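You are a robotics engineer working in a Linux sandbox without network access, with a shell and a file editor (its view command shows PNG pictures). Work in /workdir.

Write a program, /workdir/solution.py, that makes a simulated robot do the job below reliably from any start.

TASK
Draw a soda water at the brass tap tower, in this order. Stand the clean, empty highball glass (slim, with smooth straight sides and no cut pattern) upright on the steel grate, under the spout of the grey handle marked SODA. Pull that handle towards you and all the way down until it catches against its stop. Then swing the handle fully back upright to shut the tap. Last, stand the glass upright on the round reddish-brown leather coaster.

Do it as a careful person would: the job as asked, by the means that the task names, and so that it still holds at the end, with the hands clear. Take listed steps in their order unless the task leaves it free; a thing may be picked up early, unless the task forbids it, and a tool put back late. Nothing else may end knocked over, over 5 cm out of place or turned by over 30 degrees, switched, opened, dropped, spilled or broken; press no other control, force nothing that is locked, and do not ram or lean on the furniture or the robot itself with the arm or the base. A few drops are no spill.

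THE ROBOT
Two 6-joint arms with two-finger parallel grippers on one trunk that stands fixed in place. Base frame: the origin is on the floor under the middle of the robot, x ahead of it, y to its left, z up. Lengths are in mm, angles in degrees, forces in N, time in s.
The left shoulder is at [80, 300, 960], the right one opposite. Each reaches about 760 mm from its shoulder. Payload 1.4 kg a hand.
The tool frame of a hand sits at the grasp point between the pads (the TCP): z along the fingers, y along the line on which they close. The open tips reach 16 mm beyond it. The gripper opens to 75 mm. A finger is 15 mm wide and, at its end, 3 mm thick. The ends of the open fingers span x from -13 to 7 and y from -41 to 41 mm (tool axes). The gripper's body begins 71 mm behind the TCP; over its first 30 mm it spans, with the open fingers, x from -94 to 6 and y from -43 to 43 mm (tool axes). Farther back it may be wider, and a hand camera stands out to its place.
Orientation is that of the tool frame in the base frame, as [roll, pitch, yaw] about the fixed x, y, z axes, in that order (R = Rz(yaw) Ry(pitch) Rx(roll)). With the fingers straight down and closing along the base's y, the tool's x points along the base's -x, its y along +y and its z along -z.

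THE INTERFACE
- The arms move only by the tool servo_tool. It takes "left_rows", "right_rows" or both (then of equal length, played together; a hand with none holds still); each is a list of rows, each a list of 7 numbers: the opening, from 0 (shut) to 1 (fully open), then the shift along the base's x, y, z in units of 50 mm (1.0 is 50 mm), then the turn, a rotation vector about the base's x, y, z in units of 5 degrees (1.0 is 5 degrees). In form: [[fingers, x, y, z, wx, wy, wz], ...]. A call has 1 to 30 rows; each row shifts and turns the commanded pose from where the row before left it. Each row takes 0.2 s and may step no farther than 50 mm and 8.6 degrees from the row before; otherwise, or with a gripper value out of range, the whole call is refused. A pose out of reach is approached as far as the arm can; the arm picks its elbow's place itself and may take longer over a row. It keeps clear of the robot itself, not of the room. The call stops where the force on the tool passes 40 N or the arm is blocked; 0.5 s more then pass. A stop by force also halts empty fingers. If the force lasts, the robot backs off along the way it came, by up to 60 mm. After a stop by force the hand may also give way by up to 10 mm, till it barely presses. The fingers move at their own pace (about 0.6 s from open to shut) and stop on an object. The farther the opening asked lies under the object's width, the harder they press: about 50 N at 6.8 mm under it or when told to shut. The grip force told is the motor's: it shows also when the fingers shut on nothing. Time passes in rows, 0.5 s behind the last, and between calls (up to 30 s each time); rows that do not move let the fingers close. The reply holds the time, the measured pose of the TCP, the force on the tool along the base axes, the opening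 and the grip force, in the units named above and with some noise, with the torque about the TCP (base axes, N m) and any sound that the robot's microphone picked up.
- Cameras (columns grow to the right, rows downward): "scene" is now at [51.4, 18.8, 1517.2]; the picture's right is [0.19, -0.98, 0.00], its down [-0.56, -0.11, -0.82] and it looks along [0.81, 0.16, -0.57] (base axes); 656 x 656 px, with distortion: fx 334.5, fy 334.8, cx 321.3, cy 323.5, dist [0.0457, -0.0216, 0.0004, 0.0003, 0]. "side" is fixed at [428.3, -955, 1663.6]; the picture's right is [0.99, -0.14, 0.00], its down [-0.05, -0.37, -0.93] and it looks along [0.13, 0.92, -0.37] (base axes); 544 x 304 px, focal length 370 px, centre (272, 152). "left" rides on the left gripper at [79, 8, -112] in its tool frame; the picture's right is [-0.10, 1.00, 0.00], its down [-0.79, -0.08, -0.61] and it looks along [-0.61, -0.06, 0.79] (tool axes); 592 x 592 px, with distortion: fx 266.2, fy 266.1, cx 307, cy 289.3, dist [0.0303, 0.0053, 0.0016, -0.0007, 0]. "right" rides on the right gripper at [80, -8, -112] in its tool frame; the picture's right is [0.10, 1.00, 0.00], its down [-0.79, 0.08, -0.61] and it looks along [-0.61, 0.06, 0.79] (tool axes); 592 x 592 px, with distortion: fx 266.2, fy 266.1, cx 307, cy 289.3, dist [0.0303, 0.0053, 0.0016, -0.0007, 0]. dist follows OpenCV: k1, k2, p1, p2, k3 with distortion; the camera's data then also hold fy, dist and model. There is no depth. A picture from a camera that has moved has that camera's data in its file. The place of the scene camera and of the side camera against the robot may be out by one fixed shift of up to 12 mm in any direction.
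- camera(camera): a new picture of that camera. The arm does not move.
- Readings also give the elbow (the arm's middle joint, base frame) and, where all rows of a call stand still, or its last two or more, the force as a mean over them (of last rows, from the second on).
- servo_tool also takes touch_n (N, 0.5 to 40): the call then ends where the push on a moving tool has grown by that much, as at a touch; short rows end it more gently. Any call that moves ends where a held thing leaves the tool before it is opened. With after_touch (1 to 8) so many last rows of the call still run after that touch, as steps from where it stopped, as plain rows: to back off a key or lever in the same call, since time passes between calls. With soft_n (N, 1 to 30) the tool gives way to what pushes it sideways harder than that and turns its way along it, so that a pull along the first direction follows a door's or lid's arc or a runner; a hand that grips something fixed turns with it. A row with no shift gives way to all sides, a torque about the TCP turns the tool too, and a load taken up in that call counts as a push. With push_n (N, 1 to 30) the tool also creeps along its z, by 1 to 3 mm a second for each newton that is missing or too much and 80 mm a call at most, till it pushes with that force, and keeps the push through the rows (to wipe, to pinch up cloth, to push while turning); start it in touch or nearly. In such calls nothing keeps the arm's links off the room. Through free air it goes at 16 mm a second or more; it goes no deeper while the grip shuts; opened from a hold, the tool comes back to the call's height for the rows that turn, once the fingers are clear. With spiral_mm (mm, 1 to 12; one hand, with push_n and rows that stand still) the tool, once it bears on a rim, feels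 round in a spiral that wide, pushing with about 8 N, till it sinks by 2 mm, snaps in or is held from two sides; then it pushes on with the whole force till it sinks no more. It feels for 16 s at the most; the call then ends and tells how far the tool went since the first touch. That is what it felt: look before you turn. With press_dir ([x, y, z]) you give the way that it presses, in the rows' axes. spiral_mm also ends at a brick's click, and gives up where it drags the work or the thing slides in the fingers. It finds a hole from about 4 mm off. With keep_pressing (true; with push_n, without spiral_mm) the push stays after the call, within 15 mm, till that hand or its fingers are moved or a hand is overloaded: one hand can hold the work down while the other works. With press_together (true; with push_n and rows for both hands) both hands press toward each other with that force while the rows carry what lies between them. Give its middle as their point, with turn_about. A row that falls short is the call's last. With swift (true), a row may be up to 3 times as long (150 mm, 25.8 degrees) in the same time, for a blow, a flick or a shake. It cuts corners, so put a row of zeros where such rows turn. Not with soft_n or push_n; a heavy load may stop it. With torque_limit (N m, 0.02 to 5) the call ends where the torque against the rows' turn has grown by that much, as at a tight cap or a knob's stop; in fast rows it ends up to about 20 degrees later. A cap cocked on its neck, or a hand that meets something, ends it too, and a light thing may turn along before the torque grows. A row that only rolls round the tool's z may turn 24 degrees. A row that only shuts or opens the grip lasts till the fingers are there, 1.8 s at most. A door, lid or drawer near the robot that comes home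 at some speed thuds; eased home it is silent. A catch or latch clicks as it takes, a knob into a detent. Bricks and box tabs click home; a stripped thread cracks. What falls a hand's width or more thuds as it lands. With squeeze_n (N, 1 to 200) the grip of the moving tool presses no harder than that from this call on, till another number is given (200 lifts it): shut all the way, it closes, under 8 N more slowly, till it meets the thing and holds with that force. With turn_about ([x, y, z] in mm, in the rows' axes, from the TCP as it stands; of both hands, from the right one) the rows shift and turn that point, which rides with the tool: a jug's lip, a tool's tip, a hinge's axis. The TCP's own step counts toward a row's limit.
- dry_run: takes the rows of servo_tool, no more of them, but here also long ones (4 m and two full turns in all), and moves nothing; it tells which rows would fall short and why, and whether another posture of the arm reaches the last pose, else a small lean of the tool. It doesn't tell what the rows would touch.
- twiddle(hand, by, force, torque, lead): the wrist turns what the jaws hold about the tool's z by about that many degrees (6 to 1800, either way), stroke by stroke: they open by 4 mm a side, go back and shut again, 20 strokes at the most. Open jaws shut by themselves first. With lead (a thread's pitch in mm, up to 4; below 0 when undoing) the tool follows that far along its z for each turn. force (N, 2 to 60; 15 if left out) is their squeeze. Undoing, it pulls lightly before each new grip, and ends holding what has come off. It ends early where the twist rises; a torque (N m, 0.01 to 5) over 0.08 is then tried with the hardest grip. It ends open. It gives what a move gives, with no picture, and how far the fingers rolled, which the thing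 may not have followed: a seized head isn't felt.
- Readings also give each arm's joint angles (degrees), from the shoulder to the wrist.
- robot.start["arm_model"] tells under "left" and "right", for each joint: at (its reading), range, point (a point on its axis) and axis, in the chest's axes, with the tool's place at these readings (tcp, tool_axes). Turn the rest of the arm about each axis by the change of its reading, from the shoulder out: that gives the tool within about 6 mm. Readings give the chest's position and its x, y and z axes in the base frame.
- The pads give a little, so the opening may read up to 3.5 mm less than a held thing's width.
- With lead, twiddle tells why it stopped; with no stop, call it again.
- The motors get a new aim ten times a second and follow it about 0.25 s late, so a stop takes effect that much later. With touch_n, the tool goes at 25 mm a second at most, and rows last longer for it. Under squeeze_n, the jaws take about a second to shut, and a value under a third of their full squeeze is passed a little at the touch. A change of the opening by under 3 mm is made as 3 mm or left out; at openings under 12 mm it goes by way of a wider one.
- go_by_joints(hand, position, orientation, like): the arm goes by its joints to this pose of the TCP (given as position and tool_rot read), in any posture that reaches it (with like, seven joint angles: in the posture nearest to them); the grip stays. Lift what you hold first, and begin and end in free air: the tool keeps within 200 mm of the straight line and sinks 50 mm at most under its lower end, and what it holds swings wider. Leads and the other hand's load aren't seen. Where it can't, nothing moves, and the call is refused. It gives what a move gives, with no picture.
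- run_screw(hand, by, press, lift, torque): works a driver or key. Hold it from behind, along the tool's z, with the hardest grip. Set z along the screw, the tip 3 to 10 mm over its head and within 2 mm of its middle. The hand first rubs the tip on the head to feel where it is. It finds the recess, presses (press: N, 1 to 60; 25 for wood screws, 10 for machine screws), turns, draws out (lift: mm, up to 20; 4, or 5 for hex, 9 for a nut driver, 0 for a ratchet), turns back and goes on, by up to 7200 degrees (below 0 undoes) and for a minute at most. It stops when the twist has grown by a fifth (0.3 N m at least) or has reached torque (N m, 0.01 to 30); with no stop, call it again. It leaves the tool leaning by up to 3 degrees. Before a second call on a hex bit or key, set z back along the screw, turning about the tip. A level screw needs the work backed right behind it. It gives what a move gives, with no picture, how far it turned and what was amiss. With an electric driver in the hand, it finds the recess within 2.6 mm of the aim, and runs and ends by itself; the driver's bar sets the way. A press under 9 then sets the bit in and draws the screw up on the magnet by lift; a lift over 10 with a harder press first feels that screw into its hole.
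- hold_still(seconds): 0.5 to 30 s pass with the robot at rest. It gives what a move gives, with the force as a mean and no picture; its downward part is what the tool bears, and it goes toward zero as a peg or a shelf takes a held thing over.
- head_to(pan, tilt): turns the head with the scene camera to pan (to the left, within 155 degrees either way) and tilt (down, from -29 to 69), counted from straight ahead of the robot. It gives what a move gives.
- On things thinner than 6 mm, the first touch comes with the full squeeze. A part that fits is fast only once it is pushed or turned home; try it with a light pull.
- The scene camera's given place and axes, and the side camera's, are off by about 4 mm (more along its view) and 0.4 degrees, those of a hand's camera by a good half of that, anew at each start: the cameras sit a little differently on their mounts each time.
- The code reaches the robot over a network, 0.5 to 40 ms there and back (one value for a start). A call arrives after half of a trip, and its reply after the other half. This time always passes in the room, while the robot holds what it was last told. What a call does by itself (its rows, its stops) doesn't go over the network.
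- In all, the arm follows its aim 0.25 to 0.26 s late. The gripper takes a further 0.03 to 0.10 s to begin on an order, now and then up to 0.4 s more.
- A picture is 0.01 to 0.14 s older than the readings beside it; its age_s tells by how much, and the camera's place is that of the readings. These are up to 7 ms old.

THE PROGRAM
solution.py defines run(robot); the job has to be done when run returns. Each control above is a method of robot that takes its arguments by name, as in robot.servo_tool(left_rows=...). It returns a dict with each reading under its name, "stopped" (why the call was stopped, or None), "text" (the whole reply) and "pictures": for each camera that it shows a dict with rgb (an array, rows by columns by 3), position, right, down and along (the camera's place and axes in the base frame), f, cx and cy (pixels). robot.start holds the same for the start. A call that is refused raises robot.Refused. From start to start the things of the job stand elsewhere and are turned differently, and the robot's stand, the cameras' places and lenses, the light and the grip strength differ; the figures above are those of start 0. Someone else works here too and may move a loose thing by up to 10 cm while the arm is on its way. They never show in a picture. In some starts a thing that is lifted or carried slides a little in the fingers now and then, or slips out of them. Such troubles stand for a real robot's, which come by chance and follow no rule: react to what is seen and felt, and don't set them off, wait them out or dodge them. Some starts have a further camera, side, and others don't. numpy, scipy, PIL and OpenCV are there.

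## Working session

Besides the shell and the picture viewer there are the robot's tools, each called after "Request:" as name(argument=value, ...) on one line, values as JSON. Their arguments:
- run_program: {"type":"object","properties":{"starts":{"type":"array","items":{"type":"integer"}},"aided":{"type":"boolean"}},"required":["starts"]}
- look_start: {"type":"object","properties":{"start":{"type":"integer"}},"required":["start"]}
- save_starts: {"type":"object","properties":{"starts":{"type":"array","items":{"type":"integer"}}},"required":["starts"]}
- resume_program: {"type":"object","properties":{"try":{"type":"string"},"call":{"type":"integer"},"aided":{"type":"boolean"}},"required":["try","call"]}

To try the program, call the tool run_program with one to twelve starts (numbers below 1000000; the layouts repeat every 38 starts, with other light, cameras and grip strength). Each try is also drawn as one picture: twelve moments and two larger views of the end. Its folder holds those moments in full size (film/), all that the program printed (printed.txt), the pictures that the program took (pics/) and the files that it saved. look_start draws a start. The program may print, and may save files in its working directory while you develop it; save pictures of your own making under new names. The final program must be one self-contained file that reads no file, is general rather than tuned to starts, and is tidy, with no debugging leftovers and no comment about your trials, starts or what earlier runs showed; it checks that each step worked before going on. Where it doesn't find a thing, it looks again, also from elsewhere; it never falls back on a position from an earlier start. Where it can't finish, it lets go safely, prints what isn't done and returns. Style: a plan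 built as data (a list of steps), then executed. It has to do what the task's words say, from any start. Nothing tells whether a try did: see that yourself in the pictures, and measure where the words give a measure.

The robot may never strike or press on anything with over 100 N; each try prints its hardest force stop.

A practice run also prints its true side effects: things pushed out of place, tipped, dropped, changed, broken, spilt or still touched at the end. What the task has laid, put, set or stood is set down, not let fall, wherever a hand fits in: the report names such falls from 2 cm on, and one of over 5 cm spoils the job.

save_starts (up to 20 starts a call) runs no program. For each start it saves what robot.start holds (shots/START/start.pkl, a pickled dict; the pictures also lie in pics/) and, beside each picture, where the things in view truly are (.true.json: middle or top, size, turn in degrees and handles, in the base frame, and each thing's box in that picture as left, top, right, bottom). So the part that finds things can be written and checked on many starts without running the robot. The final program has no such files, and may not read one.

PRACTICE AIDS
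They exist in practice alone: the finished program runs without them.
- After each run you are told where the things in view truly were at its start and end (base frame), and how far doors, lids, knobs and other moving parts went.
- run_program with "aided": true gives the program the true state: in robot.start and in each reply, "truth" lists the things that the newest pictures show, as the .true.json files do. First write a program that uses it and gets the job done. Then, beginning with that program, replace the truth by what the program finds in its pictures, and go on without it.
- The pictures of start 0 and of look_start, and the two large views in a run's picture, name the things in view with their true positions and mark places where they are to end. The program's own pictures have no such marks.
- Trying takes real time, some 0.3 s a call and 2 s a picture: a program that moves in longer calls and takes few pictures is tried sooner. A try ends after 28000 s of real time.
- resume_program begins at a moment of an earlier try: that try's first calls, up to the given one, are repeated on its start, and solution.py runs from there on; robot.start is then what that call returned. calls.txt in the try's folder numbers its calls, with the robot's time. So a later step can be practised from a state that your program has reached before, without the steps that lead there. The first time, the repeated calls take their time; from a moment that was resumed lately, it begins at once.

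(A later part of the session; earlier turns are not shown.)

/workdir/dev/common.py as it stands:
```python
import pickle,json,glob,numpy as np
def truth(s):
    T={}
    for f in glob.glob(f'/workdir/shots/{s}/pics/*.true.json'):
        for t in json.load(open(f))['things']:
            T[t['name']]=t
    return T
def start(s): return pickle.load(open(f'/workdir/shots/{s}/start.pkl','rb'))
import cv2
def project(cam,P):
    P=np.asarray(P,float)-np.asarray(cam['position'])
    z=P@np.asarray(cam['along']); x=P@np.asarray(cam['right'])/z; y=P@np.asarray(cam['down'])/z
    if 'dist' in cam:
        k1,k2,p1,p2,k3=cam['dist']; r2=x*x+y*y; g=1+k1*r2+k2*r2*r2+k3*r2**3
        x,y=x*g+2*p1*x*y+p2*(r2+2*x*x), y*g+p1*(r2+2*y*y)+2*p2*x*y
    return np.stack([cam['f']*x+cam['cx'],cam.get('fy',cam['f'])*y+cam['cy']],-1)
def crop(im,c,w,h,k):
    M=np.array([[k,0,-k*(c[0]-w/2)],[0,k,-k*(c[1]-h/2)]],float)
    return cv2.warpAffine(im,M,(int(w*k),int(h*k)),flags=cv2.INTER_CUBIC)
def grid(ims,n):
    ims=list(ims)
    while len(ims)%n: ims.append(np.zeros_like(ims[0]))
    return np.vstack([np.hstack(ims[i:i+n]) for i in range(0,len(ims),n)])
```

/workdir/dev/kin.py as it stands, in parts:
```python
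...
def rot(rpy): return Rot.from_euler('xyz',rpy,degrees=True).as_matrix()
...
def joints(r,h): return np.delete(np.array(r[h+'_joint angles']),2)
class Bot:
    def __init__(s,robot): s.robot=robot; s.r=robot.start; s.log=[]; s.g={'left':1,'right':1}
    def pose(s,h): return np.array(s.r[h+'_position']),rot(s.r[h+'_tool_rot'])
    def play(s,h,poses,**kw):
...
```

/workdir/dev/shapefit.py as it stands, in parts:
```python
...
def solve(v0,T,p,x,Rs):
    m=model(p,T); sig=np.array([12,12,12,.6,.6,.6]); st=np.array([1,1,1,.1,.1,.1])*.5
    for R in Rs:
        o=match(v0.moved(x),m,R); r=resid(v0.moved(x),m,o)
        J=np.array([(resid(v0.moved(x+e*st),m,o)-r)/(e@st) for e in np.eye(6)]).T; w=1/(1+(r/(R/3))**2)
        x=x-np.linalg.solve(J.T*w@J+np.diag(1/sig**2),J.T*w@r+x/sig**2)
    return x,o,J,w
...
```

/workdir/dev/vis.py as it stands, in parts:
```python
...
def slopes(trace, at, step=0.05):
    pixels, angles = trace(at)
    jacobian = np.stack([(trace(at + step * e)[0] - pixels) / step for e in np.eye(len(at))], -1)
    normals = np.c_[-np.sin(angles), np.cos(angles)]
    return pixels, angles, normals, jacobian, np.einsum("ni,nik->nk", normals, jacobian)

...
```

View /workdir/dev/m.png

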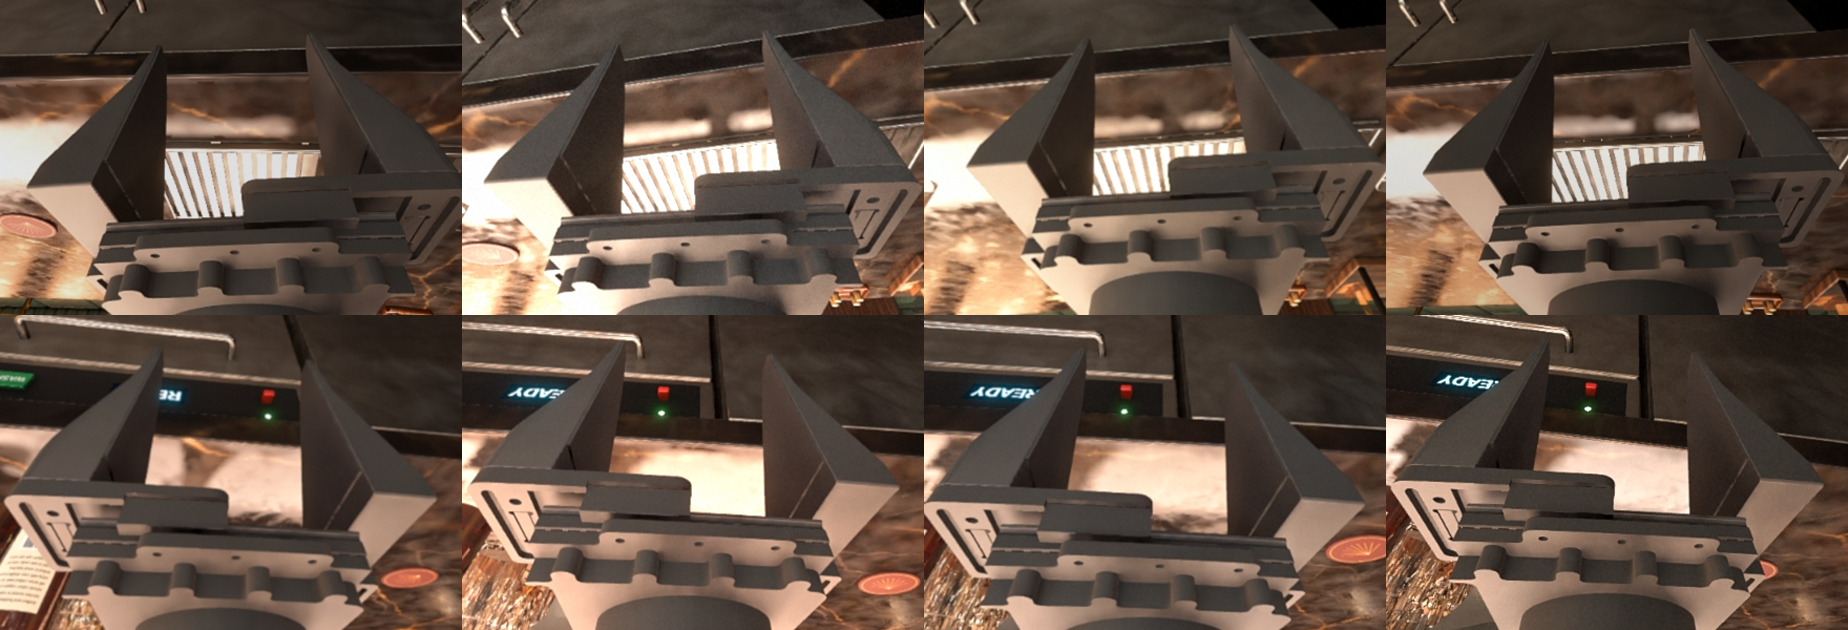

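```bash
mkdir -p /workdir/dev/src && cd /workdir/dev && python - <<'EOF'
from common import *
import kin
S=start(0); c=S['pictures']['left']; R=kin.rot(S['left_tool_rot']); A=R.T@np.array([c['right'],c['down'],c['along']]).T; P=np.array([79.7,8,-112.3])
K=np.array([[c['f'],0,c['cx']-.5],[0,c['fy'],c['cy']-.5],[0,0,1]])
def bp(u,v,ax,val):
    r=A@np.r_[cv2.undistortPoints(np.array([[[u,v]]],float),K,c['dist'])[0,0],1]; return tuple(round(float(x),1) for x in P+r*(val-P[ax])/r[ax])
print([(bp(243,281,1,-39),bp(237,426,1,-39)),(bp(238,269,1,-39),bp(179,385,1,-39)),(bp(179,385,1,-39),bp(120,387,2,-64)),(bp(118,387,2,-64),bp(200,303,2,-18)),
(bp(376,276,1,39),bp(393,381,1,39)),(bp(381,261,1,39),bp(450,379,1,39)),(bp(411,281,2,-18),bp(481,331,2,-50)),(bp(321,386,2,-68),bp(393,382,2,-68))])
poly=np.array([(270,-20),(275,65),(190,155),(165,200),(100,295),(150,365),(335,522),(333,440),(305,320),(432,305),(432,262),(537,257),(533,450),(547,505),(715,355),(740,300),(675,230),(650,175),(630,140),(575,70),(570,-20)])
print([tuple(round(float(x),2) for x in p) for p in (591-poly*592/900-[306.5,288.8])/266.2])
EOF
cat shapefit.out | tail -30
cat > src/1_geometry.py <<'EOF'
"""Draws a soda water: glass under the spout, tap open, tap shut, glass on the coaster.

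The outlines of the tower, the glass and the coaster are matched to the edges in the
pictures. One Kalman filter keeps their places together with the errors of the cameras
and of the arms' readings, and every move is made in those corrected terms.

Lengths are in mm, angles in degrees, forces in N and times in s.
"""
import copy
import itertools
from collections import namedtuple

import cv2
import numpy as np
from scipy.ndimage import map_coordinates
from scipy.spatial.transform import Rotation

# ---------------------------------------------------------------------------- geometry

X, Y, Z = np.eye(3)


def length(vectors):
    return np.linalg.norm(vectors, axis=-1)


def unit(vectors):
    return vectors / length(vectors)[..., None]


def turn(vector):
    return Rotation.from_rotvec(vector, degrees=True).as_matrix()


def bearing(vector):
    return np.degrees(np.arctan2(vector[1], vector[0]))


def grid(xs, ys, step):
    """Points of a level grid between the given limits."""
    return np.array([(x, y, 0.0) for x in np.arange(*xs, step) for y in np.arange(*ys, step)])


class Pose:
    """A place and a set of axes. Called on points, it takes them out of its own frame."""

    def __init__(self, at, axes=np.eye(3)):
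        self.at, self.axes = np.array(at, float), axes

    def __call__(self, points):
        return points @ self.axes.T + self.at

    def __matmul__(self, other):
        return Pose(self(other.at), self.axes @ other.axes)

    def inverse(self):
        return Pose(-self.at @ self.axes, self.axes.T)

    def shifted(self, shift):
        return Pose(self.at + shift, self.axes)

    def moved(self, offset):
        """This pose after a shift and a turn, given as six numbers."""
        return Pose(self.at + offset[:3], turn(offset[3:]) @ self.axes)

    def offset_to(self, other):
        turned = Rotation.from_matrix(other.axes @ self.axes.T).as_rotvec(degrees=True)
        return np.r_[other.at - self.at, turned]


ORIGIN = Pose((0, 0, 0))


def outside(excess):
    """Signed distance from a solid, given how far a point exceeds each of its extents."""
    return length(np.maximum(excess, 0)) + np.minimum(excess.max(-1), 0)


class Rod:
    def __init__(self, start, end, radius):
        self.ends, self.radius = np.array([start, end], float), radius
        self.axis = unit(self.ends[1] - self.ends[0])
        self.half = length(self.ends[1] - self.ends[0]) / 2

    def corners(self):
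        across = unit(np.cross(self.axis, X if abs(self.axis[0]) < 0.9 else Y))
        angles = np.radians(np.arange(0, 360, 10))[:, None]
        ring = np.cos(angles) * across + np.sin(angles) * np.cross(self.axis, across)
        return np.vstack([end + self.radius * ring for end in self.ends])

    def distance(self, points):
        offset = points - self.ends.mean(0)
        along = offset @ self.axis
        radial = length(offset - along[..., None] * self.axis)
        return outside(np.stack([radial - self.radius, np.abs(along) - self.half], -1))


class Block:
    def __init__(self, centre, half, rounding=0.0):
        self.centre, self.rounding = np.array(centre, float), rounding
        self.core = np.array(half, float) - rounding

    def corners(self):
        signs = np.array(list(itertools.product((-1, 1), repeat=3)))
        bulge = unit(signs[1:] + 1.0) * self.rounding
        return self.centre + (signs[:, None] * (self.core + bulge)).reshape(-1, 3)

    def distance(self, points):
        return outside(np.abs(points - self.centre) - self.core) - self.rounding


EOF
cat > src/2_robot.py <<'EOF'
# ---------------------------------------------------------------------------- the arms' build

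SIDES = {"left": 1, "right": -1}
SHOULDER_OFFSET, UPPER_ARM, FOREARM, FOREARM_BEND, WRIST_LINK = 20.0, 264.05, 252.24, 13.76, 74.05
WRIST_TO_TCP = np.array([44.1, 0.0, 166.2])
LEVEL_HAND = np.array([[0.0, 0, 1], [0, 1, 0], [-1, 0, 0]])
JOINT_LIMITS = np.array([(-100, 100), (-80, 110), (24, 165), (-80, 80), (10, 170), (-100, 100)])
JOINT_PLAY = np.array([0.17, 0.3, 0.3, 0.3, 0.22, 0.27])
JOINT_STIFFNESS = np.array([80.0, 80.0, 80.0, 11.0, 10.0, 10.0])  # N m per radian

# Balls (x, y, z, radius) in the tool frame that cover a hand and its camera.
HAND_BALLS = np.array(
    [(x, side * y, z, radius) for side in (-1, 1) for x, y, z, radius in
     [(-3, 38, 6, 11), (-14, 42, -25, 17), (-8, 48, -62, 20), (-40, 30, -84, 20), (-76, 30, -86, 19)]]
    + [(-76, 0, -86, 19), (-44, 0, -125, 36), (-44, 0, -166, 38), (-98, 0, -166, 35),
       (84, 0, -120, 22), (35, 0, -130, 15)], float)

# Edges of the open left hand in its tool frame, and the area that the hand covers in its own
# camera's picture (in focal lengths). The right hand is the mirror image.
FINGER_EDGES = np.array(FINGERS_HERE)
OWN_HAND_AREA = np.array(AREA_HERE)


def heading(yaw, pitch, roll=0.0):
    """Tool axes of a hand that points along yaw, with its fingers dipped by pitch."""
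    return Rotation.from_euler("xyz", [roll, pitch, yaw], degrees=True).as_matrix() @ LEVEL_HAND


def arm_root(hand):
    return np.array([60.0, 300.0 * SIDES[hand], 960.0])


def arm_chain(hand, joints):
    """Shoulder, elbow, forearm's end and wrist."""
    outward = turn(-SIDES[hand] * joints[0] * Z) @ X
    slopes = np.radians([90, joints[1], sum(joints[1:3]) - FOREARM_BEND, sum(joints[1:4])])[:, None]
    links = np.array([[SHOULDER_OFFSET], [UPPER_ARM], [FOREARM], [WRIST_LINK]])
    return arm_root(hand) + np.cumsum(links * (np.sin(slopes) * outward + np.cos(slopes) * Z), 0)


def tool_of(hand, joints):
    sign = -SIDES[hand]
    angles = [sign * joints[0], sum(joints[1:4]) - 90, sign * (90 - joints[4])]
    axes = Rotation.from_euler("ZYZ", angles, degrees=True).as_matrix()
    axes = axes @ turn(sign * joints[5] * X) @ LEVEL_HAND
    return Pose(arm_chain(hand, joints)[-1] + axes @ WRIST_TO_TCP, axes)


def joints_of(hand, tool):
    """The joint angles for a tool pose; the arm is straight where it lies out of reach."""
    sign = -SIDES[hand]
    wrist = tool(-WRIST_TO_TCP) - arm_root(hand)
    swing = bearing(wrist)
    in_arm_plane = Rotation.from_matrix(turn(-swing * Z) @ tool.axes @ LEVEL_HAND.T)
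    pitch, yaw, roll = in_arm_plane.as_euler("YZX", degrees=True)
    out = length(wrist[:2]) - SHOULDER_OFFSET - WRIST_LINK * np.cos(np.radians(pitch))
    up = wrist[2] + WRIST_LINK * np.sin(np.radians(pitch))
    cosine = (out ** 2 + up ** 2 - UPPER_ARM ** 2 - FOREARM ** 2) / (2 * UPPER_ARM * FOREARM)
    flex = np.arccos(np.clip(cosine, -1, 1))
    shoulder = bearing((up, out)) - bearing((UPPER_ARM + FOREARM * np.cos(flex), FOREARM * np.sin(flex)))
    elbow = np.degrees(flex) + FOREARM_BEND
    return np.array([sign * swing, shoulder, elbow, pitch + 90 - shoulder - elbow, 90 - sign * yaw, sign * roll])


def within_limits(joints):
    return bool(np.all((joints > JOINT_LIMITS[:, 0]) & (joints < JOINT_LIMITS[:, 1])))


def sag(hand, joints, load):
    """How far each joint has to be led to bear a weight at the TCP."""
    height = tool_of(hand, joints).at[2]
    rises = np.array([tool_of(hand, joints + step).at[2] - height for step in np.eye(6)])
    return np.degrees(load * np.degrees(rises) / 1000 / JOINT_STIFFNESS)


def arm_balls(hand, joints, tool):
    """Centres and radii of balls that cover an arm and its hand."""
    shoulder, elbow, cuff, _ = arm_chain(hand, joints)
    links = np.vstack([np.linspace(shoulder, elbow, 7)[1:], np.linspace(elbow, cuff, 7)[1:]])
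    return np.vstack([links, tool(HAND_BALLS[:, :3])]), np.r_[np.full(len(links), 42.0), HAND_BALLS[:, 3]]


EOF
cat > src/3_things.py <<'EOF'
# ---------------------------------------------------------------------------- the things' shapes

COUNTER_HEIGHT = 950.0

# The tower's frame lies on the counter, under the pivot of its right-hand tap.
TAP_OFFSETS = (0.0, 130.0, 260.0)
PIVOT_HEIGHT, SPOUT_REACH, TAP_TRAVEL, GRATE_HEIGHT = 292.0, 70.0, 40.0, 12.0
HANDLE_WIDTH = 32.0
TRAY = Block((-71, 130, GRATE_HEIGHT / 2), (86, 221, GRATE_HEIGHT / 2))
TOWER = [TRAY, Rod((90, -60, 279), (90, 320, 279), 31.5), Rod((90, 130, 0), (90, 130, 279), 28.4),
         Rod((90, 130, 0), (90, 130, 8), 47.5)]
SPOUTS = [rod for y in TAP_OFFSETS for rod in
          (Rod((60, y, 280), (-38, y, 280), 8), Rod((-35, y, 280), (-69, y, 224), 8))]
CROWDED_END = Block((150, -800, 130), (280, 310, 130))

GLASS_HEIGHT, FOOT_RADIUS, RIM_RADIUS = 145.0, 29.6, 32.5
GLASS = Rod((0, 0, 0), (0, 0, GLASS_HEIGHT), RIM_RADIUS)
COASTER_HEIGHT, COASTER_RADIUS = 4.0, 45.0
COASTER = Rod((0, 0, 0), (0, 0, COASTER_HEIGHT), COASTER_RADIUS)

Outline = namedtuple("Outline", "points tangents parts")


def handle_on(pivot):
    return Block(pivot + 82 * Z, (11, HANDLE_WIDTH / 2, 55), 6)


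def silhouette(solid, eye):
    """Evenly spaced points and tangents round a convex solid, as seen from the eye."""
    corners = solid.corners()
    rays = unit(corners - eye)
    ahead = unit(rays.mean(0))
    across = unit(np.cross(ahead, Z))
    flat = rays @ np.array([across, np.cross(ahead, across)]).T / np.maximum(rays @ ahead, 0.01)[:, None]
    loop = corners[cv2.convexHull(np.float32(flat * 1000), returnPoints=False).ravel()]
    steps = np.roll(loop, -1, 0) - loop
    run = np.r_[0, np.cumsum(length(steps))]
    spacing = length(loop.mean(0) - eye) / 55
    marks = np.arange(spacing / 2, run[-1], spacing)
    index = np.searchsorted(run, marks) - 1
    return loop[index] + unit(steps[index]) * (marks - run[index])[:, None], unit(steps[index])


def solids_outline(solids, eye):
    """The silhouettes of some solids, as far as they do not hide one another."""
    pieces = []
    for solid in solids:
        points, tangents = silhouette(solid, eye)
        sight = points[:, None] + unit(eye - points)[:, None] * np.arange(0, 240, 8)[:, None]
        free = np.ones(len(points), bool)
        for other in solids:
            if other is not solid:
                free &= other.distance(sight).min(1) > 1
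        pieces.append((points[free], tangents[free], np.zeros(free.sum(), int)))
    return Outline(*map(np.concatenate, zip(*pieces)))


def round_outline(eye, radius, strokes):
    """The outline of an upright round thing, for one eye or for many at once.

    A stroke gives (angles, radii, heights): angle 0 faces the eye, 1 and 3 are the two
    grazing sides. With a single angle it is a side line, with several an arc.
    """
    facing = np.arctan2(eye[..., 1:2], eye[..., :1])
    pinch = np.arcsin(np.minimum(radius / length(eye[..., :2]), 1))[..., None]
    points, tangents, parts = [], [], []
    for number, (quarters, radii, heights) in enumerate(strokes):
        is_arc = np.ndim(quarters) > 0
        angles, radii, heights = np.broadcast_arrays(quarters * np.pi / 2, radii, heights)
        angles = (facing + angles - pinch * np.sin(angles))[..., None]
        spokes = np.cos(angles) * X + np.sin(angles) * Y
        points.append(spokes * radii[:, None] + heights[:, None] * Z)
        tangents.append(np.cross(Z, spokes) if is_arc else np.broadcast_to(Z, spokes.shape))
        parts.append(np.full(len(radii), number))
    return Outline(np.concatenate(points, -2), np.concatenate(tangents, -2), np.concatenate(parts))


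def glass_outline(eye):
    half, heights = np.linspace(-0.92, 0.92, 18), np.linspace(6, GLASS_HEIGHT - 4, 30)
    radii = np.interp(heights, (0, GLASS_HEIGHT), (FOOT_RADIUS, RIM_RADIUS))
    rims = [(half + back, RIM_RADIUS - 1, GLASS_HEIGHT) for back in (0, 2)]
    sides = [(side, radii, heights) for side in (1, 3)]
    return round_outline(eye, radii.mean(), rims + sides + [(half, FOOT_RADIUS, 1.0)])


def coaster_outline(eye):
    quarter = np.linspace(0.05, 0.95, 11)
    arcs = [(quarter + start, COASTER_RADIUS, height) for start, height in enumerate((1.0, 3.5, 3.5, 1.0))]
    return round_outline(eye, COASTER_RADIUS, arcs)


def fingers_outline(hand):
    starts, ends = (FINGER_EDGES * (1, SIDES[hand], 1)).transpose(1, 0, 2)
    points = np.linspace(starts, ends, 18)[1:-1].reshape(-1, 3)
    return Outline(points, np.resize(unit(ends - starts), points.shape), np.zeros(len(points), int))


EOF
cat > src/4_pictures.py <<'EOF'
# ---------------------------------------------------------------------------- pictures

DIRECTIONS = 12


def edge_maps(rgb):
    """For each direction, how much an edge or a line stands out from its surroundings (0 to 1)."""
    image = np.log(rgb.astype(np.float32) + 30)
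    rows, columns = np.mgrid[-5:6, -5:6]
    energy = []
    for angle in np.arange(DIRECTIONS) * np.pi / DIRECTIONS:
        along = (columns * np.cos(angle) + rows * np.sin(angle)) / 2.2
        across = rows * np.cos(angle) - columns * np.sin(angle)
        bell = np.exp(-(along ** 2 + across ** 2) / 2)
        kernels = across * bell, (across ** 2 - np.average(across ** 2, weights=bell)) * bell
        power = sum(cv2.filter2D(image, -1, kernel / np.linalg.norm(kernel)) ** 2 for kernel in kernels)
        energy.append(np.sqrt(cv2.transform(power, np.ones((1, 3)))))
    energy = np.array(energy)
    around = cv2.GaussianBlur(energy.mean(0), (0, 0), 2.5)
    return np.maximum(energy - around, 0) / (energy + around + np.median(around))


def direction_index(angles):
    return np.rint(angles * DIRECTIONS / np.pi).astype(int) % DIRECTIONS


def nearest_cell(image, pixels):
    cells = np.clip(np.rint(pixels).astype(int), 0, np.array(image.shape[:-3:-1]) - 1)
    return cells[..., 1], cells[..., 0]


class View:
    """A picture with its camera, its edges and the area that the robot leaves free."""

    def __init__(self, name, picture):
        self.name, self.rgb = name, picture["rgb"]
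        axes = np.array([picture["right"], picture["down"], picture["along"]], float).T
        self.pose = Pose(picture["position"], Rotation.from_matrix(axes).as_matrix())
        self.focal = np.array([picture["f"], picture.get("fy", picture["f"])])
        self.centre = np.array([picture["cx"], picture["cy"]]) - 0.5
        self.distortion = picture.get("dist", np.zeros(5))
        self.edges = edge_maps(self.rgb)
        self.widened = {0: self.edges}
        self.free = np.pad(np.ones(np.subtract(self.rgb.shape[:2], 8), np.uint8), 4)

    def wide_edges(self, reach):
        """The edge maps, made tolerant of a miss by so many pixels."""
        if reach not in self.widened:
            size = (2 * reach + 1,) * 2
            self.widened[reach] = np.array([cv2.blur(cv2.dilate(m, np.ones(size)), size) for m in self.edges])
        return self.widened[reach]

    def to_pixels(self, flat):
        x, y = np.moveaxis(np.clip(flat, -1.5, 1.5), -1, 0)
        k1, k2, p1, p2, k3 = self.distortion
        r2 = x * x + y * y
        gain = 1 + r2 * (k1 + r2 * (k2 + r2 * k3))
        bent = [x * gain + 2 * p1 * x * y + p2 * (r2 + 2 * x * x),
                y * gain + 2 * p2 * x * y + p1 * (r2 + 2 * y * y)]
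        return np.stack(bent, -1) * self.focal + self.centre

    def project(self, camera, points):
        local = camera.inverse()(points)
        return self.to_pixels(local[..., :2] / np.maximum(local[..., 2:], 1e-3))

    def trace(self, camera, outline):
        """Where an outline's points fall in the picture, and which way it runs there."""
        pixels = self.project(camera, outline.points)
        step = self.project(camera, outline.points + outline.tangents) - pixels
        return pixels, np.arctan2(step[..., 1], step[..., 0])

    def shows(self, pixels):
        return self.free[nearest_cell(self.free, pixels)] > 0

    def without(self, areas):
        """The same view with some polygons counted as hidden."""
        view = copy.copy(self)
        view.free = self.free.copy()
        for area in areas:
            cv2.fillPoly(view.free, [np.int32(area)], 0)
            cv2.polylines(view.free, [np.int32(area)], True, 0, 9)
        return view

    def rate(self, camera, outline, reach=0):
        """How well all parts of an outline lie on edges, and the share of it that is in sight."""
        pixels, angles = self.trace(camera, outline)
        shown = self.shows(pixels)
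        strength = self.wide_edges(reach)[(direction_index(angles), *nearest_cell(self.free, pixels))]
        members = np.eye(outline.parts.max() + 1)[outline.parts]
        counts = shown @ members + 1e-6
        logs = np.log((strength * shown) @ members / counts + 0.05)
        return np.exp(np.average(logs, -1, counts / members.sum(0))) - 0.05, shown.mean(-1)

    def slopes(self, camera, offset, outline):
        """An outline's trace, and how it moves in the picture with the camera's offset."""
        pixels, angles = self.trace(camera.moved(offset), outline)
        nudged = [self.project(camera.moved(offset + step), outline.points) for step in 0.05 * np.eye(6)]
        motion = np.stack(nudged - pixels, -1) / 0.05
        normals = np.c_[-np.sin(angles), np.cos(angles)]
        return pixels, direction_index(angles), normals, motion, np.einsum("ni,nik->nk", normals, motion)

    def search(self, camera, outline, prior):
        """The camera offset that lays an outline on the edges, sought from coarse to fine."""
        rng = np.random.default_rng(0)
        zero, firmness = np.zeros(6), np.linalg.inv(prior)
        pixels, layers, _, motion, across = self.slopes(camera, zero, outline)
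        doubt = np.sqrt(np.mean(np.sum(across @ prior * across, 1)))
        keep = 100 if doubt > 8 else 40
        guesses = rng.multivariate_normal(zero, prior, keep * keep)
        for reach in [r for r in (7, 4, 2, 1) if r <= max(doubt / 1.5, 1)]:
            jitter = np.linalg.inv(3 * firmness + 6 * across.T @ across / len(across) / reach ** 2)
            for _ in range(3):
                tried = pixels + (guesses @ motion.reshape(-1, 6).T).reshape(len(guesses), -1, 2)
                strength = self.wide_edges(reach)[(layers, *nearest_cell(self.free, tried))]
                merit = 2 * np.sum(strength ** 2, 1) - np.sum(guesses @ firmness * guesses, 1) / 2
                best = guesses[np.argsort(-merit)[:keep]]
                children = np.repeat(best, 24, 0) + rng.multivariate_normal(zero, jitter, 24 * keep)
                guesses = np.vstack([best, children])
        return guesses[0]

    def polish(self, camera, outline, prior, offset):
        """Refines such an offset to a fraction of a pixel; also gives the information gained."""
        firmness, steps = np.linalg.inv(prior), np.arange(-5, 5.1, 0.5)
        for slack in (2.5, 1.8, 1.2, 1.0):
            pixels, layers, normals, _, across = self.slopes(camera, offset, outline)
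            lines = pixels[:, None] + normals[:, None] * steps[:, None]
            places = np.broadcast_arrays(layers[:, None], lines[..., 1], lines[..., 0])
            profile = map_coordinates(self.edges, places, order=1)
            peak = np.argmax(profile * np.exp(-(steps / slack) ** 2 / 8), 1)
            mass = profile ** 3 * (np.abs(steps - steps[peak, None]) <= 1.5) + 1e-9
            miss = mass @ steps / mass.sum(1)
            weight = (profile[np.arange(len(peak)), peak] / (1 + (miss / slack) ** 2 / 2)) ** 2
            information = across.T * weight @ across
            pull = across.T @ (weight * miss) - firmness @ offset
            offset = offset + np.linalg.solve(information + firmness, pull)
        return offset, information

    def tint(self, camera, points):
        """The median log colour at some points."""
        cells = nearest_cell(self.free, self.project(camera, points))
        return np.median(np.log(self.rgb[cells] + 10.0), -2)


EOF
```

```text
[((-10.4, -39.0, 16.9), (-50.8, -39.0, -48.9)), ((-0.4, -39.0, 14.8), (8.5, -39.0, -64.0)), ((8.5, -39.0, -64.0), (9.6, -57.2, -64.0)), ((9.7, -57.7, -64.0), (3.5, -49.1, -18.0)), ((-11.1, 39.0, 12.4), (-40.3, 39.0, -35.9)), ((3.8, 39.0, 4.5), (15.3, 39.0, -71.5)), ((6.8, 46.7, -18.0), (8.4, 59.3, -50.0)), ((9.4, 5.4, -68.0), (9.6, 26.0, -68.0))]
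[(0.4, 1.18), (0.39, 0.97), (0.6, 0.75), (0.66, 0.64), (0.82, 0.41), (0.7, 0.23), (0.24, -0.15), (0.25, 0.05), (0.32, 0.34), (0.0, 0.38), (0.0, 0.49), (-0.26, 0.5), (-0.25, 0.02), (-0.28, -0.11), (-0.7, 0.26), (-0.76, 0.39), (-0.6, 0.57), (-0.54, 0.7), (-0.49, 0.79), (-0.35, 0.96), (-0.34, 1.18)]
{'hx': 10.89, 'hy': 16.15, 'hh': 54.99, 'hr': 6.17, 'bx': 89.69, 'bz': 1228.48, 'br': 31.29, 'bh': 189.36, 'cr': 28.48, 'fr': 46.52, 'fh': 10.32, 'tx0': -156.85, 'tx1': 14.11, 'ty0': -91.0, 'ty1': 351.46, 'gr': 29.69, 'gr2': 32.53, 'gh': 144.79, 'kr': 44.55}
{'hx': 10.82, 'hy': 16.2, 'hh': 55.0, 'hr': 6.21, 'bx': 89.54, 'bz': 1228.59, 'br': 31.4, 'bh': 189.06, 'cr': 28.47, 'fr': 46.4, 'fh': 10.92, 'tx0': -157.15, 'tx1': 13.77, 'ty0': -91.03, 'ty1': 351.63, 'gr': 29.57, 'gr2': 32.51, 'gh': 144.73, 'kr': 44.37}
{'hx': 10.8, 'hy': 16.23, 'hh': 55.01, 'hr': 6.24, 'bx': 89.46, 'bz': 1228.61, 'br': 31.45, 'bh': 188.9, 'cr': 28.47, 'fr': 46.37, 'fh': 11.05, 'tx0': -157.28, 'tx1': 13.61, 'ty0': -91.06, 'ty1': 351.61, 'gr': 29.51, 'gr2': 32.5, 'gh': 144.7, 'kr': 44.29}
{'hx': 10.81, 'hy': 16.25, 'hh': 55.03, 'hr': 6.29, 'bx': 89.43, 'bz': 1228.6, 'br': 31.46, 'bh': 188.83, 'cr': 28.47, 'fr': 46.36, 'fh': 11.07, 'tx0': -157.33, 'tx1': 13.54, 'ty0': -91.07, 'ty1': 351.51, 'gr': 29.48, 'gr2': 32.49, 'gh': 144.68, 'kr': 44.26}
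scene [-0.   1.1  2.7 -0.2  0.  -0.1] [3.5 2.7 3.1 0.2 0.2 0.2]
side [ 2.1  0.2 -0.9  0.1  0.1  0.1] [4.1 3.7 6.2 0.3 0.2 0.1]
[[ 4.   5.1  2.8 -0.2  0.2  0.1]
 [ 2.4  4.1  1.9 -0.2  0.4  0.4]
 [ 3.9  1.   2.2  0.3 -0.1  0. ]
 [ 3.8  0.2  5.3 -0.3  0.  -0.4]
 [ 0.8 -0.1  3.6 -0.4 -0.3 -0.2]
 [-3.4  3.4  3.3 -0.1 -0.1 -0.2]
 [-4.3  1.3  1.3 -0.1  0.4 -0. ]
 [-1.8  6.7 -2.6 -0.2 -0.2 -0. ]
 [ 1.3 -4.3  1.4  0.1 -0.4 -0.1]
 [-5.7  1.   5.5 -0.3 -0.3  0.2]
 [-1.5 -3.5  8.7  0.1 -0.2 -0.5]
 [-3.  -0.5  0.5 -0.1 -0.1 -0. ]
 [ 3.9  0.2 -2.3 -0.5 -0.   0.2]
 [-2.7  2.5  2.  -0.4  0.3 -0.3]
 [ 7.1 -1.2 -1.1 -0.2  0.1 -0.1]
 [-1.8 -2.3  5.8 -0.4 -0.2 -0.2]
 [-4.5  3.5  5.7  0.  -0.1 -0.2]
 [ 2.5  1.9 -0.1 -0.1  0.2  0.1]
 [-1.7  1.3  8.  -0.2  0.4  0.3]]
```

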